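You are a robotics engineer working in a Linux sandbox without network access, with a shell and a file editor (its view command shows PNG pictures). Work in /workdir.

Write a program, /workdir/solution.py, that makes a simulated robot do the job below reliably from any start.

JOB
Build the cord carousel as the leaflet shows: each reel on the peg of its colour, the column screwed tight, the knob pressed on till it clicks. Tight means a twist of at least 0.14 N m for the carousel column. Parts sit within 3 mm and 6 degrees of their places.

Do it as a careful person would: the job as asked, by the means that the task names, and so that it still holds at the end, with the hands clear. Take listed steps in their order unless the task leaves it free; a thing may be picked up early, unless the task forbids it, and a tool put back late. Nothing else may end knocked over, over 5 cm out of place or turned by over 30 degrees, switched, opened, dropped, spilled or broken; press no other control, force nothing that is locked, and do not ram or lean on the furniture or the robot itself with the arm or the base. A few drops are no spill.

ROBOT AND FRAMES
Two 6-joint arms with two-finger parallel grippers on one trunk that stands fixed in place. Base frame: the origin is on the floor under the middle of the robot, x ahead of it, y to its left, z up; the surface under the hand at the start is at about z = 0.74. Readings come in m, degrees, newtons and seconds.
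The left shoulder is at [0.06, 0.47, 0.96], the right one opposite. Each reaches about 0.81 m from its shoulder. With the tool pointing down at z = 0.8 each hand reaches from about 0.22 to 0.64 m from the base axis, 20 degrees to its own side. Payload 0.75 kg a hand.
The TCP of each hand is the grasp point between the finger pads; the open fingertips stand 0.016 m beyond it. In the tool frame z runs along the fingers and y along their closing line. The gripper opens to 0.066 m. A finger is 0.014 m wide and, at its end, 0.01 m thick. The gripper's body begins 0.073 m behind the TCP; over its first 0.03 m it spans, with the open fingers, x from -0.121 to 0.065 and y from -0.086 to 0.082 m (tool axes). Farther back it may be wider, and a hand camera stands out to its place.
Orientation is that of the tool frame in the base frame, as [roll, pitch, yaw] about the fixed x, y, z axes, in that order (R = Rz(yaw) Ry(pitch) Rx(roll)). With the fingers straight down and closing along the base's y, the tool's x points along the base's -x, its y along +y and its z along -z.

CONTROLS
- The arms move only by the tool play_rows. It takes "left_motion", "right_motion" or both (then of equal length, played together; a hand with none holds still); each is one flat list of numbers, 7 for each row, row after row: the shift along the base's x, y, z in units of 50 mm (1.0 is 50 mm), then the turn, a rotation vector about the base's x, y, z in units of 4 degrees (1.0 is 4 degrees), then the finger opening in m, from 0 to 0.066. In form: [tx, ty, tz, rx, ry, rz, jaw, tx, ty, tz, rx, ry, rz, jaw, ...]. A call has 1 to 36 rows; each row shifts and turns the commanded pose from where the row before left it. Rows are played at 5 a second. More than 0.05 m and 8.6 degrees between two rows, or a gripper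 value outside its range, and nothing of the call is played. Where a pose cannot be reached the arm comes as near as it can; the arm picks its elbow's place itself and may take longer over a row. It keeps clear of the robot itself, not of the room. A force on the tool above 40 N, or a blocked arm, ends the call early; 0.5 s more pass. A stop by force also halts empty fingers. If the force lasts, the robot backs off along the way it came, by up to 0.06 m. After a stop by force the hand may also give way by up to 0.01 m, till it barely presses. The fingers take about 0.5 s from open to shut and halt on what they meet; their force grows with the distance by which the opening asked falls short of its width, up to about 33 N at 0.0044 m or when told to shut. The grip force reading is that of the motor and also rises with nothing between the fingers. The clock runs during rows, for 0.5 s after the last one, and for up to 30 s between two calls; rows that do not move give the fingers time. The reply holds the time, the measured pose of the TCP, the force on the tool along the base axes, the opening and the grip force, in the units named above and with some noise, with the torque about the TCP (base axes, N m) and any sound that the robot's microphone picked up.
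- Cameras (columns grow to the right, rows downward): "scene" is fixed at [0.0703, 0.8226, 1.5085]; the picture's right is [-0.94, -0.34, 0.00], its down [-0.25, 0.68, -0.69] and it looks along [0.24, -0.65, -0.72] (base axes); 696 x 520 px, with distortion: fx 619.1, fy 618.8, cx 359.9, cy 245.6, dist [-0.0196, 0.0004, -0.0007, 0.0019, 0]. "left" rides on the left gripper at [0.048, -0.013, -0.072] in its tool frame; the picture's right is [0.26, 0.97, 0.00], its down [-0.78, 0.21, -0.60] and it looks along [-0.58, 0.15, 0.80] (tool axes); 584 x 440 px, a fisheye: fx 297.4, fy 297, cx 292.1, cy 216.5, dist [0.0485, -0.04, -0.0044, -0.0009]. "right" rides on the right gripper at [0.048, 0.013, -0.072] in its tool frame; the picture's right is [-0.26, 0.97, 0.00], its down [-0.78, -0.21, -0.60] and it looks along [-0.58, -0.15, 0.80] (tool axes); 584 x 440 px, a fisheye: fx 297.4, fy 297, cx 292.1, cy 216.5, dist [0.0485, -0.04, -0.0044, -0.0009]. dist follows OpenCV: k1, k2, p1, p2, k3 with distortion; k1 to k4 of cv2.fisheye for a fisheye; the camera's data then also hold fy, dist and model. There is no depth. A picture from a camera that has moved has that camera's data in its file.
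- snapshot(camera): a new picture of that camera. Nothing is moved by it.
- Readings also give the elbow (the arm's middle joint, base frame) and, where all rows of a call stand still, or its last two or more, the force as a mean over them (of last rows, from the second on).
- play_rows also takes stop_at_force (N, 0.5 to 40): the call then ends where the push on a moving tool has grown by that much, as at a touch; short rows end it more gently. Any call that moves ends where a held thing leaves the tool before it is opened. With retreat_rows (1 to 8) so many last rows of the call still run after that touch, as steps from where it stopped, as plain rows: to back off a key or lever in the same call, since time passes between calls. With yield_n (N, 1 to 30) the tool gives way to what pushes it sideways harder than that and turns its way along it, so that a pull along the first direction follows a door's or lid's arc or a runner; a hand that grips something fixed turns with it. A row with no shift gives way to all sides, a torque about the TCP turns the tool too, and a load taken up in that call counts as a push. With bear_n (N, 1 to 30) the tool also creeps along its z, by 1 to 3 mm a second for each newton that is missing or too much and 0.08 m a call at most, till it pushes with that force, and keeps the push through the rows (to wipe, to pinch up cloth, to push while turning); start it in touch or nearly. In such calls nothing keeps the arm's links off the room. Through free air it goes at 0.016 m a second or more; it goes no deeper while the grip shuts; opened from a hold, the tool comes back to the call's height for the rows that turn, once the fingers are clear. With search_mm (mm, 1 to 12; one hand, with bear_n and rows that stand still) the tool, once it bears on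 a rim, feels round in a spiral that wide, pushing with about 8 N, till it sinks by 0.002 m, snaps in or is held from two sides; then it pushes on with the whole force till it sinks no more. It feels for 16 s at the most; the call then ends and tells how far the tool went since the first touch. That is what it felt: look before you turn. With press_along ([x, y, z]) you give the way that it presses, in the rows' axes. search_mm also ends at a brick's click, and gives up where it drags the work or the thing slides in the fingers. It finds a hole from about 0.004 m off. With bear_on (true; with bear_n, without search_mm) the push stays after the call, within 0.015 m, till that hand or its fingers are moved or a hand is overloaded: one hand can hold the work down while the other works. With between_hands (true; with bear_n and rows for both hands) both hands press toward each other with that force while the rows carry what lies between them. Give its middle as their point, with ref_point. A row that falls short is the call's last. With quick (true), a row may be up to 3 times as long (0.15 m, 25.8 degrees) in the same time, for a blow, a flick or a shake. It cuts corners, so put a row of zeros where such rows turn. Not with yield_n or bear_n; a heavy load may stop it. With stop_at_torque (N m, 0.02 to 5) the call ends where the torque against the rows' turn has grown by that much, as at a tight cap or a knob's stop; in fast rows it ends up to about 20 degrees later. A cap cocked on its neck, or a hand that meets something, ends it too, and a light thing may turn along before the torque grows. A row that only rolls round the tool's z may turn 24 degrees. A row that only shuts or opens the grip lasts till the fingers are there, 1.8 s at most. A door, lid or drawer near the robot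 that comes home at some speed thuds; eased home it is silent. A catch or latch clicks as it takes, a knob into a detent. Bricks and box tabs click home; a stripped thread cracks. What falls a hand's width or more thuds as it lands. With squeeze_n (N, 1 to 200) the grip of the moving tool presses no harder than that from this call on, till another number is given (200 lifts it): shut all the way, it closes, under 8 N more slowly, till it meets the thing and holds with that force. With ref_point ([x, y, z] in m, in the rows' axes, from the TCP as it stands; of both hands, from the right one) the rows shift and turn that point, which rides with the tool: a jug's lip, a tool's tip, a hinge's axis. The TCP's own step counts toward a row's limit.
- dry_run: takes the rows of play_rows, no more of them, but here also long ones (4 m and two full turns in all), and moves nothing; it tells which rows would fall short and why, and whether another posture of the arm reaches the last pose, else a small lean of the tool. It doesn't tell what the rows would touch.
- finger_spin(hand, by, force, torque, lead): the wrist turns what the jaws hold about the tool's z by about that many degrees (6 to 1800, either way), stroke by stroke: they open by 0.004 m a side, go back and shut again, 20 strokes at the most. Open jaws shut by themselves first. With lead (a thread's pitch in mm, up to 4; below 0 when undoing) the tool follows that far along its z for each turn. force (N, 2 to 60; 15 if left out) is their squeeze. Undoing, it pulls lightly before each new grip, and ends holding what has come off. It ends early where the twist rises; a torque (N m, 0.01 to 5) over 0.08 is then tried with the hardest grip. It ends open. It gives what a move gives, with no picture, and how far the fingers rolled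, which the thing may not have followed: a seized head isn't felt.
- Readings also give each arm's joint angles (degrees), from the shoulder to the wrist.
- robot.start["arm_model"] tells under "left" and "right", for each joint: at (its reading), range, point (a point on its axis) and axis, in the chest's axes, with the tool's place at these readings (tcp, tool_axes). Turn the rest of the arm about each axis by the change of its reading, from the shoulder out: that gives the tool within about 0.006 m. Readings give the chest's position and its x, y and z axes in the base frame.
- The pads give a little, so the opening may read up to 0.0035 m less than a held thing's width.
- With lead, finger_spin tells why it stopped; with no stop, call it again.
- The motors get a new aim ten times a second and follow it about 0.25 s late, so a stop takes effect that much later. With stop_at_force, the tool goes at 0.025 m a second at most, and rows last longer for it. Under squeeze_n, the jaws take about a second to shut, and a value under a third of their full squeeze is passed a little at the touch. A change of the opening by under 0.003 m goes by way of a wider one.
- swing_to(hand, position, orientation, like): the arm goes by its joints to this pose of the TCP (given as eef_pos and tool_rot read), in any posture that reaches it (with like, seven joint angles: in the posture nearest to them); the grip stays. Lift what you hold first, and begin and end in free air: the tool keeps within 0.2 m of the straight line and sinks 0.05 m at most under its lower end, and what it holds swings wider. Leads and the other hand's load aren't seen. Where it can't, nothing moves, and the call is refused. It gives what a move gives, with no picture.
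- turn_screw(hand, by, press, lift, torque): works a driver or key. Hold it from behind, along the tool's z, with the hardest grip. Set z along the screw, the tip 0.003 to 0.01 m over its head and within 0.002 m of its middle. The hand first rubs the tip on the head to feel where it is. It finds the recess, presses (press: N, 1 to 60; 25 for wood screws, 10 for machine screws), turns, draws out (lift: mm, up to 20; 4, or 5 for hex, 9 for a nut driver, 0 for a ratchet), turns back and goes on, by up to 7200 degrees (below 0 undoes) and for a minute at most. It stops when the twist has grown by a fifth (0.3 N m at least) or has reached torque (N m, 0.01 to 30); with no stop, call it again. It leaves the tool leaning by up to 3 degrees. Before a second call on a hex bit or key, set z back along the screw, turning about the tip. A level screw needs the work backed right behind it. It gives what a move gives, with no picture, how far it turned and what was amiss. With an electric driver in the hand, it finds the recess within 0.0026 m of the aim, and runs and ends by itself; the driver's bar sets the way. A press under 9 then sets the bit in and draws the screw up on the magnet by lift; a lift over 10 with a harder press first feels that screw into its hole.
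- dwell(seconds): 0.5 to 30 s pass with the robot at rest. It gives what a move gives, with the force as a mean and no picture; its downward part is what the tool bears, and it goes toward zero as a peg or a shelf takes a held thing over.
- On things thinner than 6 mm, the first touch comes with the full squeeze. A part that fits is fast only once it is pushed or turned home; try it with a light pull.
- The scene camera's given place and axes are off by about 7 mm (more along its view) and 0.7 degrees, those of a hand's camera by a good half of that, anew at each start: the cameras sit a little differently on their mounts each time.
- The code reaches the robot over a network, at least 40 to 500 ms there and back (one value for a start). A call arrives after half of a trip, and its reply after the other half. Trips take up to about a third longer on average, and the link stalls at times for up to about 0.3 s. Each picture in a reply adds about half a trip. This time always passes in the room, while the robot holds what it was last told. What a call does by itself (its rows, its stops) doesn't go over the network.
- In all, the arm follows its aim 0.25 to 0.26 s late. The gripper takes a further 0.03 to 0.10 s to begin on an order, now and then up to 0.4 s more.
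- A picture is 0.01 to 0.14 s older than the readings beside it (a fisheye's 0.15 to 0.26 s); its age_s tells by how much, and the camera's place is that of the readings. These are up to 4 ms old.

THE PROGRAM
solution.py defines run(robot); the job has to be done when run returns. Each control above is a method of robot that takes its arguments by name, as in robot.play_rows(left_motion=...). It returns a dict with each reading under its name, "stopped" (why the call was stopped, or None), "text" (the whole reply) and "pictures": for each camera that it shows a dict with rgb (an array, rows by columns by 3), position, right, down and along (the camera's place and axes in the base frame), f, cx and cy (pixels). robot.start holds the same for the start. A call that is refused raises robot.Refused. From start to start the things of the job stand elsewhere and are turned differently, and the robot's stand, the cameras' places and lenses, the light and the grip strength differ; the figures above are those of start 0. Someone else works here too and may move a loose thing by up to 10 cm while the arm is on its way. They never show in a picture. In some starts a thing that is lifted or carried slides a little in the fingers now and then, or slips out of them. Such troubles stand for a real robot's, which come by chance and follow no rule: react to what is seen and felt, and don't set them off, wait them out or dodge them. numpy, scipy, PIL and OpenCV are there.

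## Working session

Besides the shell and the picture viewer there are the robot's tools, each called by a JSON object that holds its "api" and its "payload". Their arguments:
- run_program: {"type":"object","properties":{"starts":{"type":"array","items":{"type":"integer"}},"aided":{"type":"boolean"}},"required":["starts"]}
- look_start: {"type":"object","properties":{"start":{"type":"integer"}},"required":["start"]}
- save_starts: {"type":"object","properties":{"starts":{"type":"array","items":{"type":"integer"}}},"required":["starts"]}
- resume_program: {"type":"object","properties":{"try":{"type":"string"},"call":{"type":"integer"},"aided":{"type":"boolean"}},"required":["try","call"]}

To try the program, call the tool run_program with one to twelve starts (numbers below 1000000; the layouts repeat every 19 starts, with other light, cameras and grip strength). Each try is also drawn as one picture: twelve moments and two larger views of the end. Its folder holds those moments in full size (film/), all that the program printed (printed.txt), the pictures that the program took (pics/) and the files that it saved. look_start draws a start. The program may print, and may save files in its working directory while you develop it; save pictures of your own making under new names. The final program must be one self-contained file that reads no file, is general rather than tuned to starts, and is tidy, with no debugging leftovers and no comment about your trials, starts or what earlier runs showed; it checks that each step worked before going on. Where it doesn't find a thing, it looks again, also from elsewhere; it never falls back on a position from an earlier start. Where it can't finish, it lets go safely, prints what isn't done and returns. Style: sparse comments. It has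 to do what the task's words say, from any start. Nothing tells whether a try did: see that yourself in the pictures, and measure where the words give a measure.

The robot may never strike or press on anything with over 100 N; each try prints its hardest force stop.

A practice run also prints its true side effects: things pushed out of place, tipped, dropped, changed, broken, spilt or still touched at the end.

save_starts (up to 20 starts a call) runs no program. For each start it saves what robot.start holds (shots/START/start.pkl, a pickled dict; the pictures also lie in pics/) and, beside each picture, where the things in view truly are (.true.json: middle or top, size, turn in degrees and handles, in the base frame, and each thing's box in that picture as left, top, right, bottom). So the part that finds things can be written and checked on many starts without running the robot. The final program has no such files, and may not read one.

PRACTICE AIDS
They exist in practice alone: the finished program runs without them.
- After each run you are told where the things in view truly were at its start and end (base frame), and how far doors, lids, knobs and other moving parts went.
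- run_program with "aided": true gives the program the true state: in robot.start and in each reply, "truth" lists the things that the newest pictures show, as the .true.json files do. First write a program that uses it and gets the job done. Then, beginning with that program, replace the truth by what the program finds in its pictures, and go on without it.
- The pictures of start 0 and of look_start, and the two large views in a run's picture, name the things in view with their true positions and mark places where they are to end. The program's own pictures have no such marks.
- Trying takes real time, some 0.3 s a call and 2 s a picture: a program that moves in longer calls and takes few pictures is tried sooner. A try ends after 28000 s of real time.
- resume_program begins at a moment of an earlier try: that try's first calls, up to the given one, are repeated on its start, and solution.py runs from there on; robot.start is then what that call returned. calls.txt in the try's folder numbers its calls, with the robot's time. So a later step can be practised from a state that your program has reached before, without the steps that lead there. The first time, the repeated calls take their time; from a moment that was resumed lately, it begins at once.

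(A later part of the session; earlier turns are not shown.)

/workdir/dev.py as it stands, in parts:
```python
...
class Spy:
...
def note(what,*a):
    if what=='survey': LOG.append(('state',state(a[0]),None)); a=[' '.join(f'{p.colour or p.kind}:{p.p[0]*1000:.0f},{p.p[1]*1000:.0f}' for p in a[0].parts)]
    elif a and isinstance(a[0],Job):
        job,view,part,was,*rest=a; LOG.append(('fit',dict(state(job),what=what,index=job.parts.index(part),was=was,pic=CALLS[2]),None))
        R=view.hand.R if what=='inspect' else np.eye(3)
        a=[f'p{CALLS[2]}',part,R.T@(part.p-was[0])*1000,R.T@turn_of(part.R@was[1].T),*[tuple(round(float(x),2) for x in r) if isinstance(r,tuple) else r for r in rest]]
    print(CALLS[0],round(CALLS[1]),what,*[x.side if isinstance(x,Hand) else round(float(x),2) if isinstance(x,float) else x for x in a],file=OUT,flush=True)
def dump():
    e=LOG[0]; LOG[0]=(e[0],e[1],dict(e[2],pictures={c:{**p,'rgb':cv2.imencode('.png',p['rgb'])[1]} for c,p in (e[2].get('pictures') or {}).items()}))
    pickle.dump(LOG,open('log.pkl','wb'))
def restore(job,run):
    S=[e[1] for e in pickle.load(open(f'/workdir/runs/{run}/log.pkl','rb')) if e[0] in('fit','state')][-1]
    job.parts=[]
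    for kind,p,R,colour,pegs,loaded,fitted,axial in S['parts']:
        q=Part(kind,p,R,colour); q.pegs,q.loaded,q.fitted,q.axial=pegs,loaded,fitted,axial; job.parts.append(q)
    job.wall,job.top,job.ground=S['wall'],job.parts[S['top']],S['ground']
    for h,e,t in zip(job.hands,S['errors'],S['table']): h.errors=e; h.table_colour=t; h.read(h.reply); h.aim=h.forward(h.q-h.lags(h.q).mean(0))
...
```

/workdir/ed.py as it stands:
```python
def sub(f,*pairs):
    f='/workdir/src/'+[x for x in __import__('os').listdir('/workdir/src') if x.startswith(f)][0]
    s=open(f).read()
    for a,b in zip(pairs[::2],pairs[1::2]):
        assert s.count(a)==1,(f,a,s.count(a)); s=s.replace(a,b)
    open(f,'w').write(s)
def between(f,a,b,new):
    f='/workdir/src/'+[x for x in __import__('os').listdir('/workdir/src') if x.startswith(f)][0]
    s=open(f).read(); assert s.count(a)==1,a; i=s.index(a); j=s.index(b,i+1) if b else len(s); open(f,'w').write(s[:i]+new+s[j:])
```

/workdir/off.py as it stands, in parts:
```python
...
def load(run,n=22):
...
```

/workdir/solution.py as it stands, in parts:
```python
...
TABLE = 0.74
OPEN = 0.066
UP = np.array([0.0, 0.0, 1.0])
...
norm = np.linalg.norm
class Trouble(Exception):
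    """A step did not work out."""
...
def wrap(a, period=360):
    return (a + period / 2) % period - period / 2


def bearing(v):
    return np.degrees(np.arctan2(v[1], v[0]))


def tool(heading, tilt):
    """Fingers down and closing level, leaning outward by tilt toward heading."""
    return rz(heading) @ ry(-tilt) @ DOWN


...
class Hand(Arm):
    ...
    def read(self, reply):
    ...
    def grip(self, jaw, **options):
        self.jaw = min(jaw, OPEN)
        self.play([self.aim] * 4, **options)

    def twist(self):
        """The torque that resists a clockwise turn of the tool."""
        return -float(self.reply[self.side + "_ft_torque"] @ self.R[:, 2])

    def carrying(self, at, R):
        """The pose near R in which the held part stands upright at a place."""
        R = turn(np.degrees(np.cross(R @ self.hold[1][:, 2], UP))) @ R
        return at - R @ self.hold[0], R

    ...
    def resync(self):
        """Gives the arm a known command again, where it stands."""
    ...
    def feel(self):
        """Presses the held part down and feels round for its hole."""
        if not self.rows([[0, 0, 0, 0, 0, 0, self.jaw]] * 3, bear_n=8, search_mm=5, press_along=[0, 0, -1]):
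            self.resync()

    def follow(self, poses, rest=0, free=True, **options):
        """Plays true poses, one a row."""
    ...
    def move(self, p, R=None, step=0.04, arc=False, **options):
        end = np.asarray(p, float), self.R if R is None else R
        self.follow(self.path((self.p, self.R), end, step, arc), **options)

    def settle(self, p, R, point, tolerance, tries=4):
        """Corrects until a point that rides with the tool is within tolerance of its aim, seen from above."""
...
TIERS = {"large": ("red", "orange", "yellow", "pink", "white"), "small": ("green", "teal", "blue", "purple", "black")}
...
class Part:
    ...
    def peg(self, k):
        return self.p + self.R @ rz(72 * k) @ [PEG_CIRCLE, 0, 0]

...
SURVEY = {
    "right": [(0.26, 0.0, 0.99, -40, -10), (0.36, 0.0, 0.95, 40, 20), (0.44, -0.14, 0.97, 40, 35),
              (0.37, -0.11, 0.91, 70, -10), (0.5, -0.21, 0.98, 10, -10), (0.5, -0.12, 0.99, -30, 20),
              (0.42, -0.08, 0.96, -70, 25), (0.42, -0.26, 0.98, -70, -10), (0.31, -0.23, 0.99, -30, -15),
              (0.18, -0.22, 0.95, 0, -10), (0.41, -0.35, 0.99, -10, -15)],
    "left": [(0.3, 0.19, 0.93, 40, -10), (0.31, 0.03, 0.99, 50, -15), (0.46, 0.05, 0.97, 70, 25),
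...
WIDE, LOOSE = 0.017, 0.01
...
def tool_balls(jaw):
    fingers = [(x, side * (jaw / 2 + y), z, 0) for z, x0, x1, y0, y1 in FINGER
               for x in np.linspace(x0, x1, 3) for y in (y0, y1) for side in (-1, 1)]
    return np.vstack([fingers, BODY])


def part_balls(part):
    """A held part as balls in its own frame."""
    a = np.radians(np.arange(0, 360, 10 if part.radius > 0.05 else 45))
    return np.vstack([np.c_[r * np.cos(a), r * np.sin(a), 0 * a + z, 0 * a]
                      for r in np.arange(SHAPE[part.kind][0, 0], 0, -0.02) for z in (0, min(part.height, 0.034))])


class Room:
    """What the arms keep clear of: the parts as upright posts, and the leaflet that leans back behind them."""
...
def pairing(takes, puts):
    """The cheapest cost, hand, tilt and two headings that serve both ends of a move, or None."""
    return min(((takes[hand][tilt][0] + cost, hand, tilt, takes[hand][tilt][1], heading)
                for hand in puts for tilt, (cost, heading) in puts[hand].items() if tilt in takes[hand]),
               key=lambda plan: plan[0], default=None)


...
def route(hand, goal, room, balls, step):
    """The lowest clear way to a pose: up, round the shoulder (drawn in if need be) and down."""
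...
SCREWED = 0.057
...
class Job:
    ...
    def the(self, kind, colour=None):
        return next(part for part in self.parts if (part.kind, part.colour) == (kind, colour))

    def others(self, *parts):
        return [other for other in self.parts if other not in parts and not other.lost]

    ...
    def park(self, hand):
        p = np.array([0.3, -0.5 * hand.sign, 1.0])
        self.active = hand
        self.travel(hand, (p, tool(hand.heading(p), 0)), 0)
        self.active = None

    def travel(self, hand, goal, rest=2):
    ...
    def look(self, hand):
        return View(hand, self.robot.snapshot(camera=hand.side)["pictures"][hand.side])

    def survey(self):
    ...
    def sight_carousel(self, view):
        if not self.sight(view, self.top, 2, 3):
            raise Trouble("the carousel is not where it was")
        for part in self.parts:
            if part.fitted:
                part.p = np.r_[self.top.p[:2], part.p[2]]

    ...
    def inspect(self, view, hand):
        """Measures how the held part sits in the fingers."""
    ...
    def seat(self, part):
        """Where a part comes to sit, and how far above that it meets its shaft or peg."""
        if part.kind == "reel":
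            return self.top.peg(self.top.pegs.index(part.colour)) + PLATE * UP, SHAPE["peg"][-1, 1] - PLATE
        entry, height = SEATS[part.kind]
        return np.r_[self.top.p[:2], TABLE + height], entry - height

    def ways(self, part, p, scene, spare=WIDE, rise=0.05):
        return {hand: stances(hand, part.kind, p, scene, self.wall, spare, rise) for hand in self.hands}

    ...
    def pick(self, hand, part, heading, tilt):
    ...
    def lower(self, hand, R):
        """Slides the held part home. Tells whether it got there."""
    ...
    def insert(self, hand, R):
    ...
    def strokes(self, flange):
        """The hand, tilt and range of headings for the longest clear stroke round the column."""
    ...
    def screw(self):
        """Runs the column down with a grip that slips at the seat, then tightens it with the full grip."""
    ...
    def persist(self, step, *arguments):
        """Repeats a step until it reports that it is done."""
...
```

```bash
cd /workdir; grep -l stop_at_torque old/* *.py; for s in 13 17 4 16 14 18; do echo == $s; grep -B9 -A2 ' felt ' runs/016_start$s/notes.txt | cut -c1-130 | grep -v -E ' (grasp|shut) '; done | head -190
```

```text
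== 13
377 701 inspect p91 green reel [-2.5 -0.5  1.1] [ 0.1 -2.5 -0. ] (0.75, 0.7)
379 706 inspect p92 green reel [0.  0.  0.3] [ 0.   0.1 -0. ] (0.7, 0.66)
379 706 sight p92 small turntable [ 0.4 -0.3  0. ] [ 0.   0.  -0.1] (0.74, 309.0)
382 710 inspect p93 green reel [-0.   0.2  0.1] [-0.1 -0.   0. ] (0.7, 0.66)
382 710 over right [-1.4  0.   5.7]
386 714 settled right [-0.1  0.2  4.6]
387 715 down right [ 0.4  0.7 22.7] 19 [1.5, 2.9, 3.8]
389 735 felt right [ 1.4  3.  -1.1]
392 738 sight p94 green reel [1.4 2.5 0. ] [0. 0. 0.] (0.73, 184.0)
392 738 plan teal reel (0.3, 'left', 8)
--
469 865 inspect p115 black reel [-1.3 -0.4  1.6] [ 0.3 -1.9 -0.1] (0.81, 0.77)
471 873 inspect p116 black reel [ 0.2  0.2 -0.3] [-0.2 -0.1  0.1] (0.75, 0.71)
471 873 sight p116 small turntable [-1.2 -0.6  0. ] [0.  0.  1.2] (0.7, 351.0)
474 876 inspect p117 black reel [-0.1  0.3  0.1] [-0.1  0.   0. ] (0.74, 0.71)
474 876 over right [ 1.7 -3.2  2. ]
476 878 settled right [ 0.1 -0.2  3.1]
477 879 down right [ 1.5  1.3 24.3] 19 [8.7, 9.8, 0.5]
479 899 felt right [13.8 -9.1 -1.2]
482 903 sight p118 black reel [ 2.6 -3.3  0. ] [0. 0. 0.] (0.02, 169.0)
482 903 setback the black reel is not where it should be
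== 17
141 257 inspect p49 yellow reel [ 0.5  1.1 -1.4] [-0.3 -0.3  0.2] (0.66, 0.57)
143 264 inspect p50 yellow reel [-2.7  0.7  1.8] [-0.3 -0.9  0.2] (0.69, 0.64)
143 264 sight p50 large turntable [0.2 0.1 0. ] [0.  0.  1.6] (0.56, 180.0)
146 268 inspect p51 yellow reel [-0.2  0.1  0.5] [-0.1  0.   0.1] (0.68, 0.64)
146 268 over left [-2.6  1.4  4.9]
150 272 settled left [ 0.8 -1.7  5.3]
151 273 down left [ 1.8 -0.9 21.6] 19 [8.0, -7.6, 3.2]
152 274 down left [ 2.  -1.3 12.4] 8 [0.6, -0.8, 3.6]
154 294 felt left [ 3.3 -3.2  0.8]
157 297 sight p52 yellow reel [-1.2 -0.8  0. ] [0. 0. 0.] (0.66, 211.0)
157 297 plan pink reel None
--
401 692 sight p94 small turntable [ 0.1 -0.4  0. ] [0. 0. 0.] (0.66, 466.0)
404 695 inspect p95 small turntable [-0.9  0.9 -0.4] [ 0.1 -0.4  0.2] (0.72, 0.68)
407 702 inspect p96 small turntable [-0.1  0.3  0.3] [-0.1  0.   0. ] (0.69, 0.64)
407 702 over right [-0.1 -0.5  3.2]
407 702 settled right [-0.1 -0.5  3.2]
408 704 down right [-0.5  0.1 34.1] 30 [15.1, 18.3, 0.6]
409 718 ! play_rows stopped in row 3 (right hand): it sank and bears again, or is held from two sides; the commanded pose is now t
410 719 felt right [2.2 2.7 0.1]
413 722 sight p97 small turntable [-0.6 -0.6  0. ] [ 0.   0.  -9.2] (0.68, 401.0)
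413 722 plan green reel (1.5, 'right', 16)
--
420 732 inspect p100 green reel [-4.2 -0.4  1.4] [ 0.1 -2.  -0. ] (0.71, 0.67)
422 737 inspect p101 green reel [-0.1  0.4  0.1] [-0.3  0.1  0.1] (0.66, 0.63)
422 737 sight p101 small turntable [0.2 0.1 0. ] [ 0.   0.  -0.4] (0.64, 241.0)
425 741 inspect p102 green reel [-0.  -0.2  0.1] [ 0.1  0.  -0. ] (0.64, 0.61)
425 741 over right [ 0.2 -0.2  1.8]
429 745 settled right [-0.4  0.1  4.2]
430 746 down right [ 1.9  0.5 22.7] 19 [19.3, 19.3, 1.3]
432 767 felt right [ 9.7  4.8 -0.9]
435 770 sight p103 green reel [ 2.6 -2.5  0. ] [0. 0. 0.] (0.24, 201.0)
435 770 setback the green reel is not where it should be
== 4
137 256 inspect p49 yellow reel [-2.   0.5  1.4] [-0.4 -1.8  0.1] (0.74, 0.69)
139 263 inspect p50 yellow reel [-0.7  0.5 -0.2] [-0.2 -0.1  0. ] (0.75, 0.71)
139 263 sight p50 large turntable [0.  0.2 0. ] [ 0.   0.  -0.6] (0.75, 293.0)
142 266 inspect p51 yellow reel [-0.1 -0.2  0.4] [ 0.3 -0.2 -0. ] (0.73, 0.69)
142 266 over left [0.3 0.5 1.5]
146 271 settled left [-0.4  2.1  2.4]
147 272 down left [ 1.  -1.6 23.7] 19 [0.3, -0.7, 3.3]
149 292 felt left [-0.1 -2.5 -2.3]
150 292 inspect p52 yellow reel [ 2.4  0.5 -1.2] [-0.3  2.8  0. ] (0.69, 0.64)
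153 295 sight p53 yellow reel [-1.8  0.4  0. ] [0. 0. 0.] (0.76, 183.0)
--
346 669 inspect p92 green reel [-0.3  0.7  0.8] [-0.4 -0.6  0.2] (0.77, 0.74)
348 675 inspect p93 green reel [-2.  -0.5  2. ] [ 0.2 -1.3 -0.1] (0.72, 0.68)
348 675 sight p93 small turntable [-0.6  0.3  0. ] [ 0.  0. -0.] (0.68, 219.0)
351 679 inspect p94 green reel [-0.3  0.2  0.4] [-0.1  0.1  0. ] (0.74, 0.69)
351 679 over left [ 0.7 -0.2  3.2]
355 683 settled left [-0.2  0.3  3.5]
356 684 down left [ 1.2 -1.3 22.7] 19 [2.7, -3.8, 5.0]
358 704 felt left [ 4.1 -4.4 -4. ]
359 704 inspect p95 green reel [ 1.8  0.2 -1.4] [-0.2  3.   0.1] (0.64, 0.59)
362 708 sight p96 green reel [1.1 0.3 0. ] [0. 0. 0.] (0.61, 195.0)
--
459 870 inspect p123 knob [ 0.2  0.1 -1.2] [-0.1  1.4  0. ] (0.66, 0.61)
461 877 inspect p124 knob [-0.3 -0.  -0.3] [-0.1 -0.6  0.1] (0.59, 0.56)
461 877 sight p124 small turntable [-0.7 -0.4  0. ] [ 0.   0.  -0.2] (0.65, 689.0)
464 880 inspect p125 knob [ 0.5  0.1 -0.2] [-0.3  0.6  0.1] (0.59, 0.53)
464 880 over left [-0.2  0.5  5.8]
467 883 settled left [0.2 0.3 3.5]
468 885 down left [ 0.9 -0.6 12.8] 5 [-2.0, 2.1, 12.5]
469 890 ! play_rows stopped in row 3 (left hand): it sank and bears again, or is held from two sides; the commanded pose is now th
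470 890 felt left [0.1 0.8 1.1]
474 895 sight p126 knob [-0.   0.8  0. ] [0. 0. 0.] (0.62, 85.0)
== 16
80 153 sight p31 large turntable [ 0.2 -0.1  0. ] [0. 0. 0.] (0.78, 436.0)
83 157 inspect p32 large turntable [-0.4 -0.2 -0.3] [-0.  -0.1 -0. ] (0.75, 0.71)
86 163 inspect p33 large turntable [0.1 0.2 0.2] [-0.   0.1  0.1] (0.74, 0.7)
86 163 over left [-0.4 -1.5  3.6]
90 167 settled left [-0.3  0.1  3. ]
91 168 down left [-1.5  2.1 30.4] 30 [0.3, -1.5, 2.4]
92 170 down left [-0.2 -0.1 17.9] 14 [-3.5, 4.5, 1.5]
94 189 felt left [ 0.6 -1.   0.8]
97 192 sight p34 large turntable [0.1 0.  0. ] [ 0.   0.  -6.5] (0.74, 374.0)
97 192 plan red reel (0.0, 'right', 0)
--
157 286 down left [-0.1 -1.4  9.2] 8 [1.6, -2.4, 2.9]
158 287 down left [ 0.8 -1.3  3. ] -2 [-13.9, 17.2, 6.2]
159 287 inspect p52 yellow reel [ 0.   0.  -0.3] [-0.3 -0.1 -0.1] (0.79, 0.77)
162 291 inspect p53 yellow reel [-0.5 -0.2 -0.4] [ 0.4 -0.3  0.2] (0.78, 0.76)
162 291 sight p53 large turntable [-0.2 -0.1  0. ] [0.  0.  1.3] (0.69, 353.0)
165 294 inspect p54 yellow reel [ 0.8 -0.1  0.1] [0.2 0.8 0.1] (0.78, 0.74)
165 294 over left [-0.3  0.7  5.9]
166 296 settled left [-0.2  0.6  3.6]
167 297 down left [ 1.  -0.7 22.7] 19 [-10.3, 13.0, 3.0]
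169 316 felt left [ 8.6  2.4 -2.2]
170 316 inspect p55 yellow reel [-2.9  1.2 -2.2] [-1.3 -6.1 -0.7] (0.75, 0.78)
173 320 sight p56 yellow reel [ 1.  -0.3  0. ] [0. 0. 0.] (0.3, 107.0)
== 14
99 219 inspect p37 red reel [-1.   0.2  0.2] [ 0.2 -1.7  0. ] (0.67, 0.66)
101 224 inspect p38 red reel [0.3 0.3 0.6] [-0.1 -0.  -0. ] (0.68, 0.62)
101 224 sight p38 large turntable [0.1 0.3 0. ] [0.  0.  0.2] (0.81, 227.0)
104 228 inspect p39 red reel [-0.2 -0.3 -0. ] [ 0.2 -0.   0. ] (0.69, 0.65)
104 228 over left [0.6 0.7 7.7]
108 234 settled left [-0.5  1.3  1.5]
109 235 down left [ 0.7 -1.  20.3] 19 [3.2, -2.3, 3.5]
110 237 down left [ 1.3 -1.5 12. ] 8 [0.0, 0.1, 3.4]
112 256 felt left [ 2.7 -1.6 -2.6]
113 256 inspect p40 red reel [ 2.4 -0.3 -0.7] [-0.3  3.4 -0. ] (0.64, 0.64)
116 261 sight p41 red reel [-0.5  0.3  0. ] [0. 0. 0.] (0.77, 185.0)
== 18
158 311 inspect p55 pink reel [-1.1 -0.7 -0.3] [ 0.1 -0.6 -0.1] (0.71, 0.67)
160 320 inspect p56 pink reel [0.2 0.1 0.8] [ 0.  0. -0.] (0.72, 0.69)
160 320 sight p56 large turntable [-0.6 -1.   0. ] [0.  0.  0.6] (0.67, 189.0)
163 323 inspect p57 pink reel [-1.7  0.   1.7] [-0.1 -0.9  0.1] (0.7, 0.66)
163 323 over right [ 1.1 -1.1  3.6]
167 329 settled right [-0.1 -1.8  1.9]
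168 330 down right [-0.1 -0.5 22.8] 19 [-7.3, -13.8, 6.6]
170 350 felt right [2.5 1.9 1.5]
173 354 sight p58 pink reel [ 0.5 -1.8  0. ] [0. 0. 0.] (0.73, 204.0)
173 354 plan white reel (0.8, 'left', -10)
--
333 730 inspect p91 small turntable [-0.6  1.4 -0.5] [-0.2 -0.2 -0. ] (0.7, 0.65)
336 739 inspect p92 small turntable [0.  0.1 0.2] [-0.   0.1 -0. ] (0.68, 0.64)
336 739 over right [-1.2  0.4  5.2]
340 744 settled right [1.1 0.7 5.9]
341 746 down right [ 1.   1.  30.6] 30 [-5.2, -8.8, -1.0]
342 748 down right [ 0.5  1.1 18.4] 14 [-4.0, -5.4, 5.6]
343 753 ! play_rows stopped in row 3 (right hand): it sank and bears again, or is held from two sides; the commanded pose is now t
344 754 felt right [0.1 0.5 1.4]
347 758 sight p93 small turntable [-0.1  0.   0. ] [0.  0.  0.3] (0.67, 401.0)
347 758 plan green reel (4.1, 'left', 16)
```

```bash
cd /workdir; cat > e1.py <<'E'
from ed import *
between('f','    def lower(self','    def insert(self','''    def lower(self, hand, R):
        """Slides the held part home, never aiming far below where it is. Tells whether it got there."""
        part = hand.held
        at, depth = self.seat(part)

        def sink(z):
            hand.move(*hand.carrying(at + z * UP, R), step=0.008, free=False, rest=1)
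            note("down", hand, (part.p - at) * 1000, round(z * 1000), hand.reply[hand.side + "_wrist_force"])
            return part.p[2] - at[2]

        height, floor, may_feel = part.p[2] - at[2], -0.002, part.kind != "reel"
        for _ in range(14):
            before, z = height, max(height - 0.012, floor)
            height = sink(z)
            floor -= 0.003 * (z == floor)
            if before - height < 0.002 and height - z > 0.008:
                if not may_feel or height < 0.0035:
                    break
                hand.feel()
                note("felt", hand, (part.p - at) * 1000)
                height, floor, may_feel = part.p[2] - at[2], -0.002, False
            if height < 0.0015:
                break
        if part.kind == "knob":
            for z in np.arange(floor, -0.025, -0.003):
                if "snap" in hand.heard or hand.reply[hand.side + "_wrist_force"][2] > 27 or sink(z) > 0.006:
                    break
            hand.resync()
            return "snap" in hand.heard
        if abs(height) > 0.002:
            self.inspect(self.look(hand), hand)
        return part.p[2] - at[2] < 0.004

''')
between('f','    def screw(self','    # ------------------------------------------------------------ the whole','''    def screw(self):
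        """Runs the column down with a light grip till it resists, then tightens it with the full grip."""
        flange = np.r_[self.top.p[:2], TABLE + SCREWED + 0.053]
        hand, tilt, first, last = self.strokes(flange)
        note("strokes", hand, tilt, first - last)

        def heading():
            return (first + last) / 2 + wrap(bearing(hand.R[:, 1]) - 90 - (first + last) / 2)

        def swivel(start, end, **options):
            n = int(abs(end - start) / 7) + 1
            hand.follow([(flange, tool(a, tilt)) for a in np.linspace(start, end, n + 1)[1:]], **options)

        def tighten():
            rest, at, twists = hand.twist(), first, [0.0]
            note("shut", hand, hand.opening * 1000, (hand.p - flange) * 1000, rest)
            while at > first - 36 and (len(twists) < 3 or max(twists[-2:]) > 0.17) and not (twists[-1] > 0.4 and len(twists) > 2):
                step = 1 if twists[-1] > 0.28 else 2
                swivel(at, at - step, free=False)
                at -= step
                twists.append(hand.twist() - rest)
            note("twists", np.array(twists) * 100)
            return min(twists[-2:]) > 0.2 and twists[-1] > 0.28

        def run_down():
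            hand.grip(0, squeeze_n=10)
            ends = np.linspace(heading(), last, int((heading() - last) / 70) + 2)
            for start, end in zip(ends, ends[1:]):
                try:
                    swivel(start, end, free=False, stop_at_torque=0.1)
                except Setback:
                    return
                finally:
                    note("ran", round(first - heading()), hand.twist(), (hand.p - flange) * 1000, hand.reply[hand.side + "_grasp_force"])
                if hand.twist() > 0.17 or norm((hand.p - flange)[:2]) > 0.003:
                    return

        hand.jaw = 0.048
        self.travel(hand, (flange + 0.065 * UP, tool(first, tilt)))
        turned = 0
        while turned < 2600:
            self.sight_carousel(self.look(hand))
            flange[:2] = self.top.p[:2]
            hand.move(flange, tool(first, tilt), step=0.015)
            hand.settle(flange, tool(first, tilt), np.zeros(3), 0.0007, 2)
            hand.grip(0, squeeze_n=200)
            tight = tighten()
            if not tight:
                run_down()
            hand.grip(0.048, squeeze_n=200)
            if tight:
                hand.move(flange + 0.06 * UP, step=0.015)
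                hand.resync()
                self.top.axial[-1] = "column", TABLE + SCREWED
                return True
            turned += max(first - heading(), 40)
            swivel(heading(), first, rest=2)
        raise Trouble("the column does not get tight")

''')
E
python e1.py; python - <<'E'
s=open('dev.py').read()
s=s.replace("""def restore(job,run):
    S=[e[1] for e in pickle.load(open(f'/workdir/runs/{run}/log.pkl','rb')) if e[0] in('fit','state')][-1]
""","""def restore(job,run,call=1e9):
    n=0
    for e in pickle.load(open(f'/workdir/runs/{run}/log.pkl','rb')):
        if e[0] in('fit','state'): S=e[1]
        elif e[0]!='start':
            n+=1
            if n>call: break
""")
open('dev.py','w').write(s)
E
cat > x5.py <<'E'
def run(robot):
    robot=Spy(robot); job=Job(robot); restore(job,'016_start14',232)
    job.active=job.hands[0]
    try: job.persist(job.screw); print('done')
    except Trouble as e: print('TROUBLE',e)
    except Exception: print(traceback.format_exc()[-400:])
    finally: dump()
E
cat src/*.py dev.py x5.py > solution.py; sed -n 226,234p runs/016_start14/calls.txt | cut -c1-100; grep -h ' ran ' runs/016*/notes.txt | wc -l; for s in 4 13 15 17 18; do grep -E ' (ran|twists) ' runs/016_start$s/notes.txt | tail -4; grep -c ' ran ' runs/016_start$s/notes.txt; done
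```

```text
226 477.6 s play_rows
227 478.9 s play_rows
228 480.8 s play_rows
229 483.2 s play_rows
230 483.6 s snapshot
231 491.1 s play_rows
232 491.5 s snapshot
233 494.2 s play_rows
234 495.5 s play_rows
64
285 555 ran 0.01 [-1.5  0.6 -0.7] 11.1
294 572 twists [8.  8.9]
297 582 ran 0.14 [ 1.3 -0.1  2.4] 8.6
314 606 twists [34.1 37.1 28.1 33.1 27.1 20.1 30.1 33.  49.1]
6
322 604 ran 0.35 [-0.4 -7.3 -4.5] 11.3
332 621 twists [26. 41.]
335 632 ran 0.12 [-0.3 -0.5 -3.4] 8.5
346 650 twists [40.  39.9 42. ]
8
289 506 ran 0.04 [ 0.  -0.4 -1.2] 10.6
299 523 twists [ 0.8 -5.2]
302 534 ran 0.23 [16.9  6.2  3. ] 4.3
313 553 twists [34.  38.  62.8]
6
369 638 ran -0.01 [ 0.3  0.2 -1. ] 10.8
378 650 twists [16.1  6.3]
380 655 ran 0.13 [ 0.3  0.3 -0.8] 9.5
391 668 twists [21.6 23.1 13.3 29.  45.7]
15
297 647 ran 0.04 [ 0.3  0.4 -0.4] 10.3
307 667 twists [0.  3.1]
310 679 ran 0.24 [-8.4  2.1 -6.5] 8.3
319 698 twists [21.3 32.1 43.1]
6
```

{"api": "resume_program", "payload": {"try": "016_start14", "call": 231}}

```text
start 14: the program ran to its end; ended at 696 s after 92 calls; force stops 0; side effects: none; picture: runs/017_start14/film.png
truly, at the start (base frame, m): carousel foot middle [0.46, 0.15, 0.775], turned -90.0 degrees; thrust ring middle [0.451, 0.427, 0.745], turned 49.0 degrees; large turntable middle [0.65, 0.421, 0.757], turned 91.0 degrees; satin cord reel middle [0.339, 0.069, 0.763], turned -178.0 degrees; satin cord reel middle [0.356, 0.316, 0.763], turned 79.0 degrees; satin cord reel middle [0.387, 0.516, 0.763], turned -171.0 degrees; satin cord reel middle [0.465, -0.256, 0.763], turned 155.0 degrees; satin cord reel middle [0.454, 0.321, 0.763], turned -171.0 degrees; small turntable middle [0.612, -0.069, 0.757], turned 95.0 degrees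; satin cord reel middle [0.35, -0.056, 0.763], turned -171.0 degrees; satin cord reel middle [0.471, 0.565, 0.763], turned -119.0 degrees; satin cord reel middle [0.462, -0.06, 0.763], turned 88.0 degrees; satin cord reel middle [0.364, 0.403, 0.763], turned -170.0 degrees; satin cord reel middle [0.452, -0.172, 0.763], turned 145.0 degrees; carousel column middle [0.6, 0.152, 0.787], turned -141.0 degrees; carousel knob middle [0.572, 0.245, 0.761], turned -6.0 degrees
truly, at the end (base frame, m): large turntable middle [0.46, 0.15, 0.789], turned 60.0 degrees; satin cord reel middle [0.514, 0.119, 0.803], turned -154.0 degrees; satin cord reel middle [0.506, 0.192, 0.803], turned 75.0 degrees; satin cord reel middle [0.434, 0.208, 0.803], turned 147.0 degrees; satin cord reel middle [0.397, 0.144, 0.803], turned 154.0 degrees; satin cord reel middle [0.447, 0.089, 0.803], turned -171.0 degrees; small turntable middle [0.612, -0.069, 0.757], turned 95.0 degrees; satin cord reel middle [0.35, -0.056, 0.763], turned -171.0 degrees; satin cord reel middle [0.471, 0.565, 0.763], turned -119.0 degrees; satin cord reel middle [0.462, -0.06, 0.763], turned 88.0 degrees; satin cord reel middle [0.364, 0.403, 0.763], turned -170.0 degrees; satin cord reel middle [0.452, -0.172, 0.763], turned 145.0 degrees; carousel column middle [0.46, 0.15, 0.844], turned 134.0 degrees; carousel knob middle [0.572, 0.245, 0.761], turned -6.0 degrees; carousel leaflet middle [0.873, 0.138, 0.873], turned -93.0 degrees
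done
```

```bash
cd /workdir; grep -v sight runs/017_start14/notes.txt | cut -c1-200 | tail -42
```

```text
0 0 strokes left 0 280.0
6 493 shut left 35.0 [ 0.4  0.6 -3.8] -0.01
8 495 twists [ 0. -2.  3.]
10 501 ran 72 0.14 [ 0.8  0.4 -3.6] 11.6
11 504 ran 141 -0.0 [ 1.  -0.4 -4.5] 11.6
12 507 ran 210 0.02 [ 0.4 -0.8 -4.9] 11.6
13 510 ran 280 0.09 [-0.1 -0.1 -5. ] 11.6
20 527 shut left 34.0 [ 0.7 -0.1  0.2] 0.04
22 529 twists [ 0.  -4.  -0.9]
24 534 ran 73 0.04 [ 0.9 -0.1 -0.5] 11.9
25 537 ran 142 -0.03 [ 1.3 -0.4 -2.6] 11.6
26 540 ran 211 0.01 [ 0.7 -0.9 -3. ] 11.4
27 543 ran 280 -0.01 [ 0.2 -0.  -3. ] 11.2
33 559 shut left 34.2 [ 0.5  0.8 -2.9] 0.01
35 561 twists [ 0. 11.  9.]
37 566 ran 72 0.12 [ 1.7  0.5 -2.7] 12.3
38 569 ran 142 -0.01 [ 1.8 -0.9 -2.7] 11.5
39 572 ran 211 0.03 [ 0.5 -1.3 -3.3] 12.3
40 575 ran 280 0.05 [-0.8 -0.4 -3. ] 11.7
46 591 shut left 34.4 [ 0.6 -0.1 -0.1] 0.04
48 593 twists [0.  4.9 2. ]
50 598 ran 72 0.04 [ 0.3  0.  -0.5] 11.1
51 601 ran 142 0.01 [ 0.9  0.1 -1.6] 11.7
52 604 ran 210 0.01 [ 0.7 -0.  -1.9] 11.0
53 607 ran 280 0.06 [ 0.7 -0.  -2.3] 11.1
61 626 shut left 34.8 [0.7 0.1 1.1] -0.05
63 628 twists [ 0.  12.1 13.1]
65 633 ran 72 0.01 [ 1.5 -0.3  0.3] 11.6
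66 636 ran 141 -0.05 [ 1.5 -0.8 -1.8] 11.2
67 639 ran 211 0.03 [ 0.7 -1.1 -2.4] 11.1
68 642 ran 280 0.08 [ 0.4 -0.6 -2.5] 10.6
76 661 shut left 34.2 [0.6 0.9 1.4] 0.02
78 663 twists [ 0.  -3.2 -2.1]
80 668 ran 72 0.06 [ 1.1 -0.2 -1.3] 8.3
81 672 ran 140 0.14 [ 1.3 -0.5 -1.8] 9.8
82 675 ran 210 0.22 [ 0.8  0.3 -2. ] 9.5
87 689 shut left 34.5 [ 0.9 -0.3 -1.1] -0.05
89 691 twists [ 0.  34.9 41. ]
```

```bash
cd /workdir; python - <<'E'
from ed import *
sub('f','int((heading() - last) / 70) + 2','int((heading() - last) / 48) + 2')
E
cat > x6.py <<'E'
def run(robot):
    robot=Spy(robot); job=Job(robot); rng=np.random.default_rng(int(robot.start['left_eef_pos'][0]*1e4))
    try:
        job.survey()
        for kind in ('ring','large'):
            if kind=='large': job.persist(job.make_room)
            job.persist(job.fit,job.the(kind))
        for part in [p for p in job.parts if p.kind in('reel','column','knob')][::-1][:9]:
          try:
            high=part.kind=='knob' or part.colour in TIERS['small']
            at=job.top.peg(rng.integers(5))*[1,1,0]+(TABLE+(.165 if high else .085))*UP
            plan=pairing(job.ways(part,part.p,job.parts),job.ways(part,at,job.others(part),LOOSE,.02))
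            if not plan: continue
            _,hand,tilt,here,there=plan
            job.pick(hand,part,here,tilt)
            balls=tool_balls(max(hand.jaw,hand.opening)); load=part_balls(part)
            balls=np.vstack([balls,np.c_[hand.hold[0]+load[:,:3]@hand.hold[1].T,load[:,3]]])
            poses=route(hand,hand.carrying(at,tool(there,tilt)),Room(job.others(part),job.wall),balls,.03)
            n=rng.integers(2,len(poses)+1); hand.follow(poses[:n-1]); hand.held=None; was=part.p; hand.jaw=OPEN; hand.follow(poses[n-1:n+2]); part.lost=True
            note('drop',str(part),n,len(poses),(was-TABLE*UP)*1000,tilt)
            hand.move(np.r_[hand.p[:2],max(hand.p[2],.92)])
          except (Setback,Trouble) as e: note('setback',str(e))
        job.park(job.active); note('survey',job)
        for hand in job.hands[::-1]:
            for *p,beyond,tilt in SURVEY[hand.side]:
                hand.move(p,tool(hand.heading(p)+beyond,tilt),arc=True,rest=2); job.look(hand)
            job.park(hand)
        robot.snapshot(camera='scene')
    except Trouble as e: print('TROUBLE',e)
    except Exception: print(traceback.format_exc()[-400:])
    finally: dump()
E
cat src/*.py dev.py x6.py > solution.py
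```

```text
(no output)
```

{"api": "run_program", "payload": {"starts": [0,5,9,11], "aided": true}}

```text
start 0: the program ran to its end; ended at 467 s after 210 calls; force stops 0; side effects: none; picture: runs/018_start0/film.png
truly, at the start (base frame, m): carousel foot middle [0.386, 0.118, 0.775], turned -91.0 degrees; thrust ring middle [0.475, 0.237, 0.745], turned -86.0 degrees; large turntable middle [0.496, 0.386, 0.757], turned -86.0 degrees; satin cord reel middle [0.257, -0.069, 0.763], turned -79.0 degrees; satin cord reel middle [0.278, 0.247, 0.763], turned -69.0 degrees; satin cord reel middle [0.241, 0.457, 0.763], turned 102.0 degrees; satin cord reel middle [0.314, -0.225, 0.763], turned -141.0 degrees; satin cord reel middle [0.345, 0.37, 0.763], turned 70.0 degrees; small turntable middle [0.486, -0.126, 0.757], turned -5.0 degrees; satin cord reel middle [0.26, 0.082, 0.763], turned -88.0 degrees; satin cord reel middle [0.41, 0.541, 0.763], turned 147.0 degrees; satin cord reel middle [0.261, 0.161, 0.763], turned 89.0 degrees; satin cord reel middle [0.261, 0.327, 0.763], turned 13.0 degrees; satin cord reel middle [0.341, -0.077, 0.763], turned 74.0 degrees; carousel column middle [0.553, 0.215, 0.787], turned -92.0 degrees; carousel knob middle [0.594, 0.096, 0.761], turned -56.0 degrees
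truly, at the end (base frame, m): carousel foot middle [0.386, 0.118, 0.775], turned -91.0 degrees; large turntable middle [0.385, 0.118, 0.789], turned -121.0 degrees; satin cord reel middle [0.251, -0.069, 0.763], turned -81.0 degrees; satin cord reel middle [0.278, 0.247, 0.763], turned -69.0 degrees; satin cord reel middle [0.241, 0.457, 0.763], turned 102.0 degrees; satin cord reel middle [0.313, -0.225, 0.763], turned -141.0 degrees; satin cord reel middle [0.534, 0.273, 0.765], turned -112.0 degrees; small turntable middle [0.486, -0.126, 0.757], turned -5.0 degrees; satin cord reel middle [0.26, 0.082, 0.763], turned -88.0 degrees; satin cord reel middle [0.371, 0.452, 0.763], turned 139.0 degrees; satin cord reel middle [0.211, 0.192, 0.764], turned 105.0 degrees; satin cord reel middle [0.304, -0.073, 0.763], turned 87.0 degrees; carousel column middle [0.454, 0.073, 0.798], turned -121.0 degrees; carousel knob middle [0.595, 0.097, 0.761], turned -55.0 degrees

start 5: the program ran to its end; ended at 399 s after 157 calls; force stops 0; side effects: none; picture: runs/018_start5/film.png
truly, at the start (base frame, m): carousel foot middle [0.41, 0.1, 0.775], turned -90.0 degrees; thrust ring middle [0.293, 0.086, 0.745], turned -61.0 degrees; large turntable middle [0.576, 0.35, 0.757], turned 173.0 degrees; satin cord reel middle [0.351, -0.087, 0.763], turned -162.0 degrees; satin cord reel middle [0.275, 0.16, 0.763], turned -143.0 degrees; satin cord reel middle [0.303, 0.456, 0.763], turned 142.0 degrees; satin cord reel middle [0.438, -0.292, 0.763], turned -131.0 degrees; satin cord reel middle [0.421, 0.251, 0.763], turned -71.0 degrees; small turntable middle [0.585, -0.127, 0.757], turned 8.0 degrees; satin cord reel middle [0.287, -0.012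, 0.763], turned 105.0 degrees; satin cord reel middle [0.401, 0.361, 0.763], turned -41.0 degrees; satin cord reel middle [0.413, -0.168, 0.763], turned 13.0 degrees; satin cord reel middle [0.309, 0.37, 0.763], turned 31.0 degrees; satin cord reel middle [0.311, -0.17, 0.763], turned -138.0 degrees; carousel column middle [0.547, 0.029, 0.787], turned -101.0 degrees; carousel knob middle [0.641, 0.088, 0.761], turned 44.0 degrees
truly, at the end (base frame, m): carousel foot middle [0.41, 0.1, 0.775], turned -90.0 degrees; thrust ring middle [0.41, 0.099, 0.767], turned -60.0 degrees; large turntable middle [0.496, 0.187, 0.782], turned 146.0 degrees; satin cord reel middle [0.351, -0.087, 0.763], turned -162.0 degrees; satin cord reel middle [0.275, 0.16, 0.763], turned -143.0 degrees; satin cord reel middle [0.303, 0.456, 0.763], turned 142.0 degrees; satin cord reel middle [0.438, -0.292, 0.763], turned -131.0 degrees; satin cord reel middle [0.421, 0.251, 0.763], turned -71.0 degrees; small turntable middle [0.585, -0.127, 0.757], turned 8.0 degrees; satin cord reel middle [0.287, -0.012, 0.763], turned 105.0 degrees; satin cord reel middle [0.401, 0.361, 0.763], turned -41.0 degrees; satin cord reel middle [0.413, -0.168, 0.763], turned 13.0 degrees; satin cord reel middle [0.309, 0.37, 0.763], turned 31.0 degrees; satin cord reel middle [0.311, -0.17, 0.763], turned -138.0 degrees; carousel column middle [0.547, 0.029, 0.787], turned -101.0 degrees; carousel knob middle [0.641, 0.088, 0.761], turned 44.0 degrees
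TROUBLE the large turntable is not to be found

start 9: the program ran to its end; ended at 478 s after 245 calls; force stops 0; side effects: none; picture: runs/018_start9/film.png
truly, at the start (base frame, m): carousel foot middle [0.46, 0.05, 0.775], turned -90.0 degrees; thrust ring middle [0.331, 0.041, 0.745], turned -164.0 degrees; large turntable middle [0.627, 0.254, 0.757], turned 8.0 degrees; satin cord reel middle [0.431, -0.375, 0.763], turned -92.0 degrees; satin cord reel middle [0.322, 0.238, 0.763], turned -41.0 degrees; satin cord reel middle [0.408, 0.321, 0.763], turned -156.0 degrees; satin cord reel middle [0.358, -0.177, 0.763], turned 148.0 degrees; satin cord reel middle [0.45, 0.216, 0.763], turned 71.0 degrees; small turntable middle [0.619, -0.294, 0.757], turned -151.0 degrees; satin cord reel middle [0.358, -0.094, 0.763], turned -32.0 degrees; satin cord reel middle [0.519, 0.458, 0.763], turned 99.0 degrees; satin cord reel middle [0.451, -0.101, 0.763], turned -29.0 degrees; satin cord reel middle [0.387, 0.415, 0.763], turned -51.0 degrees; satin cord reel middle [0.36, -0.294, 0.763], turned -67.0 degrees; carousel column middle [0.59, -0.059, 0.787], turned 94.0 degrees; carousel knob middle [0.616, 0.062, 0.761], turned 128.0 degrees
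truly, at the end (base frame, m): carousel foot middle [0.46, 0.05, 0.775], turned -90.0 degrees; large turntable middle [0.46, 0.05, 0.789], turned -11.0 degrees; satin cord reel middle [0.431, -0.375, 0.763], turned -92.0 degrees; satin cord reel middle [0.322, 0.238, 0.763], turned -41.0 degrees; satin cord reel middle [0.408, 0.321, 0.763], turned -156.0 degrees; satin cord reel middle [0.414, -0.088, 0.765], turned 157.0 degrees; satin cord reel middle [0.45, 0.216, 0.763], turned 71.0 degrees; small turntable middle [0.619, -0.294, 0.757], turned -151.0 degrees; satin cord reel middle [0.315, -0.015, 0.764], turned 139.0 degrees; satin cord reel middle [0.57, 0.457, 0.765], turned 92.0 degrees; satin cord reel middle [0.459, -0.11, 0.763], turned -22.0 degrees; satin cord reel middle [0.491, 0.482, 0.763], turned -63.0 degrees; satin cord reel middle [0.341, -0.237, 0.765], turned 19.0 degrees; carousel column middle [0.588, -0.061, 0.787], turned 94.0 degrees; carousel knob middle [0.471, 0.177, 0.761], turned 93.0 degrees

start 11: the program ran to its end; ended at 428 s after 227 calls; force stops 0; side effects: none; picture: runs/018_start11/film.png
truly, at the start (base frame, m): carousel foot middle [0.352, 0.158, 0.775], turned -89.0 degrees; thrust ring middle [0.477, 0.188, 0.745], turned 167.0 degrees; large turntable middle [0.585, 0.427, 0.757], turned 10.0 degrees; satin cord reel middle [0.267, -0.144, 0.763], turned -98.0 degrees; satin cord reel middle [0.604, 0.113, 0.763], turned 45.0 degrees; satin cord reel middle [0.285, 0.544, 0.763], turned -137.0 degrees; satin cord reel middle [0.359, -0.155, 0.763], turned 11.0 degrees; satin cord reel middle [0.369, 0.419, 0.763], turned 79.0 degrees; small turntable middle [0.511, -0.156,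 0.757], turned 177.0 degrees; satin cord reel middle [0.259, -0.006, 0.763], turned -94.0 degrees; satin cord reel middle [0.383, 0.299, 0.763], turned -161.0 degrees; satin cord reel middle [0.436, 0.012, 0.763], turned 18.0 degrees; satin cord reel middle [0.293, 0.294, 0.763], turned 25.0 degrees; satin cord reel middle [0.3, -0.239, 0.763], turned 15.0 degrees; carousel column middle [0.52, 0.05, 0.787], turned 6.0 degrees; carousel knob middle [0.341, 0.003, 0.761], turned 73.0 degrees
truly, at the end (base frame, m): carousel foot middle [0.352, 0.158, 0.775], turned -89.0 degrees; large turntable middle [0.352, 0.159, 0.789], turned -32.0 degrees; satin cord reel middle [0.363, -0.093, 0.763], turned 143.0 degrees; satin cord reel middle [0.604, 0.113, 0.763], turned 45.0 degrees; satin cord reel middle [0.285, 0.544, 0.763], turned -137.0 degrees; satin cord reel middle [0.32, -0.144, 0.763], turned 109.0 degrees; satin cord reel middle [0.307, 0.425, 0.765], turned 84.0 degrees; small turntable middle [0.511, -0.156, 0.757], turned 177.0 degrees; satin cord reel middle [0.263, -0.014, 0.763], turned -94.0 degrees; satin cord reel middle [0.433, 0.261, 0.765], turned -127.0 degrees; satin cord reel middle [0.436, 0.012, 0.763], turned 18.0 degrees; satin cord reel middle [0.287, 0.368, 0.763], turned 14.0 degrees; satin cord reel middle [0.371, -0.271, 0.765], turned 93.0 degrees; carousel column middle [0.52, 0.052, 0.787], turned 6.0 degrees; carousel knob middle [0.359, 0.129, 0.801], turned 84.0 degrees
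```

```bash
cd /workdir; for s in 0 5 9 11; do echo == $s; grep -E ' (drop|setback|!) ' runs/018_start$s/notes.txt | grep -v thud | cut -c1-170; done; tail -32 runs/018_start5/notes.txt | cut -c1-150 | head -14; ls runs/018_start0/pics | tail -3; ls runs/018_start0/film
```

```text
== 0
97 232 drop knob 2 20 [592.3 100.   31.2] 23
107 251 drop column 14 19 [401.2 103.5 100.4] 0
117 269 drop black reel 9 18 [342.5 -77.2 165.9] 16
127 288 drop blue reel 11 17 [285.6 152.  164. ] 0
130 297 setback the teal reel is not where it should be
139 316 drop white reel 13 19 [422.3 235.3  98.5] 0
149 337 drop purple reel 20 21 [429.  148.7 164.8] 0
161 361 drop pink reel 2 21 [ 315.  -224.9   33.8] 16
== 5
85 172 ! play_rows stopped in row 16 (left hand): the held thing left the tool; the commanded pose is now the measured one 
86 172 setback the large turntable slipped out of the fingers
112 263 setback the large turntable is not where it should be
== 9
115 239 drop knob 17 20 [473.3 173.4 162. ] 0
128 262 drop column 2 17 [588.4 -67.1  32.4] 36
140 288 drop blue reel 8 17 [ 452.1 -105.4  161.5] 36
150 305 ! play_rows stopped in row 9 (left hand): the held thing left the tool; the commanded pose is now the measured one 
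151 306 setback the teal reel slipped out of the fingers
162 329 drop pink reel 13 16 [435.4 -46.2 100.7] 8
173 346 drop green reel 9 15 [352.8 -95.5 166.6] 23
184 368 drop purple reel 8 24 [395.1 411.1 165.3] 16
196 389 drop black reel 4 24 [ 362.4 -301.5   80.5] 30
== 11
104 211 drop knob 13 18 [356.   87.5 167.2] 0
114 225 drop column 3 15 [517.5  52.4  60.8] 16
125 241 drop teal reel 3 12 [385.1 297.7  53.7] 0
128 246 setback the purple reel is not where it should be
137 262 drop green reel 8 14 [256.9  -3.9 164.5] 0
147 277 drop white reel 3 16 [369.5 419.6  59. ] 0
158 300 drop red reel 15 20 [356.9  43.3 100.1] 23
168 316 drop black reel 4 27 [ 296.9 -238.1   76.6] 36
178 337 drop pink reel 9 30 [ 359.6 -130.4  100.5] 30
96 203 find large turntable [(0.17, array([809.1, 275.2, 740. ])), (0.16, array([809.4, 122.3, 740. ])), (-0.09, array([806.1,  -2.2, 740. ]))]
98 212 find large turntable [(0.22, array([806.3, 274.6, 740. ])), (0.19, array([805. ,  -0.4, 740. ])), (0.16, array([809.8,  98.6, 740. ]))]
100 220 find large turntable [(0.27, array([811.2, 191.2, 740. ])), (0.23, array([808. , 292.1, 740. ])), (0.18, array([807.9,  -4.1, 740. ]))]
102 226 find large turntable [(0.2, array([804.1,  -4.5, 740. ])), (0.0, array([814.5, 272. , 740. ])), (-0.04, array([804.8,  93.3, 740. ]))]
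104 232 find large turntable [(0.24, array([810.1, 201.2, 740. ])), (0.21, array([802.5,  -0.8, 740. ])), (0.19, array([804.7,  96.1, 740. ]))]
107 244 find large turntable [(0.48, array([653.2, 539.7, 740. ])), (0.27, array([810.9, 202. , 740. ])), (0.17, array([806.5,  95.4, 740. ]))]
107 244 plan large turntable (0.9, 'left', 8)
110 258 sight p43 foot [-0.8  0.7  0. ] [0. 0. 0.] (0.64, 238.0)
112 263 sight p44 large turntable [-0.8 -1.2  0. ] [0.  0.  2.6] (-0.0, 428.0)
112 263 setback the large turntable is not where it should be
114 268 find large turntable [(0.25, array([810.1, 270.3, 740. ]))]
116 273 find large turntable [(0.23, array([812.7, 271.7, 740. ])), (0.18, array([804.8, 165.9, 740. ]))]
118 279 find large turntable [(0.23, array([812.7, 271.7, 740. ])), (0.2, array([807.2, 166.6, 740. ]))]
120 284 find large turntable [(0.26, array([723.7,   9.9, 740. ])), (0.2, array([806.1, 161.5, 740. ])), (0.19, array([812.2, 272.4, 740. ]))]
242_left.png
244_scene.json
244_scene.png
00_0s.png
01_22s.png
02_51s.png
03_72s.png
04_97s.png
05_151s.png
06_194s.png
07_229s.png
08_276s.png
09_336s.png
10_421s.png
11_467s.png
```

```bash
cd /workdir; cat mont.py; python - <<'E'
import cv2,glob,numpy as np
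ims=[cv2.imread(sorted(glob.glob(f'runs/018_start{s}/film/*.png'))[-1]) for s in (0,5,9,11)]
print(ims[0].shape)
cv2.imwrite('v/a.png',np.vstack([np.hstack(ims[:2]),np.hstack(ims[2:])]))
E
```

```text
import cv2,numpy as np,sys
def mont(files,cols,out,scale=1.0,labels=None):
    ims=[cv2.imread(f) if isinstance(f,str) else f for f in files]
    h=max(i.shape[0] for i in ims); w=max(i.shape[1] for i in ims)
    rows=(len(ims)+cols-1)//cols
    M=np.zeros((rows*h,cols*w,3),np.uint8)
    for k,i in enumerate(ims):
        i=i.copy()
        if labels: cv2.putText(i,str(labels[k]),(5,20),0,0.6,(0,255,255),2)
        M[k//cols*h:k//cols*h+i.shape[0],k%cols*w:k%cols*w+i.shape[1]]=i
    if scale!=1: M=cv2.resize(M,None,fx=scale,fy=scale,interpolation=cv2.INTER_AREA if scale<1 else cv2.INTER_CUBIC)
    cv2.imwrite(out,M)
def plot(series,w=300,h=260,title='',diag=False,line=True):
    im=np.full((h,w,3),255,np.uint8); X=np.concatenate([s[0] for s in series]); Y=np.concatenate([s[1] for s in series])
    x0,x1,y0,y1=X.min(),X.max()+1e-9,Y.min(),Y.max()+1e-9
    f=lambda x,y:(int(35+(x-x0)/(x1-x0)*(w-45)),int(h-20-(y-y0)/(y1-y0)*(h-40)))
    cv2.rectangle(im,f(x0,y0),f(x1,y1),(200,200,200))
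    if y0<0<y1: cv2.line(im,f(x0,0),f(x1,0),(200,200,200))
    if diag: cv2.line(im,f(x0,x0),f(x1,x1),(150,150,150))
    for (x,y),c in zip(series,[(200,0,0),(0,0,220),(0,150,0),(0,140,220),(160,0,160),(0,0,0)]*9):
        P=[f(a,b) for a,b in zip(x,y)]
        if line: cv2.polylines(im,[np.array(P)],False,c,1,cv2.LINE_AA)
        for p in P: cv2.circle(im,p,2,c,-1)
    for t,p in [('%.2g'%y1,(0,22)),('%.2g'%y0,(0,h-20)),('%.3g'%x0,(30,h-5)),('%.3g'%x1,(w-40,h-5)),(title,(60,13))]: cv2.putText(im,t,p,0,.4,(0,0,0))
    return im
(400, 640, 3)
```

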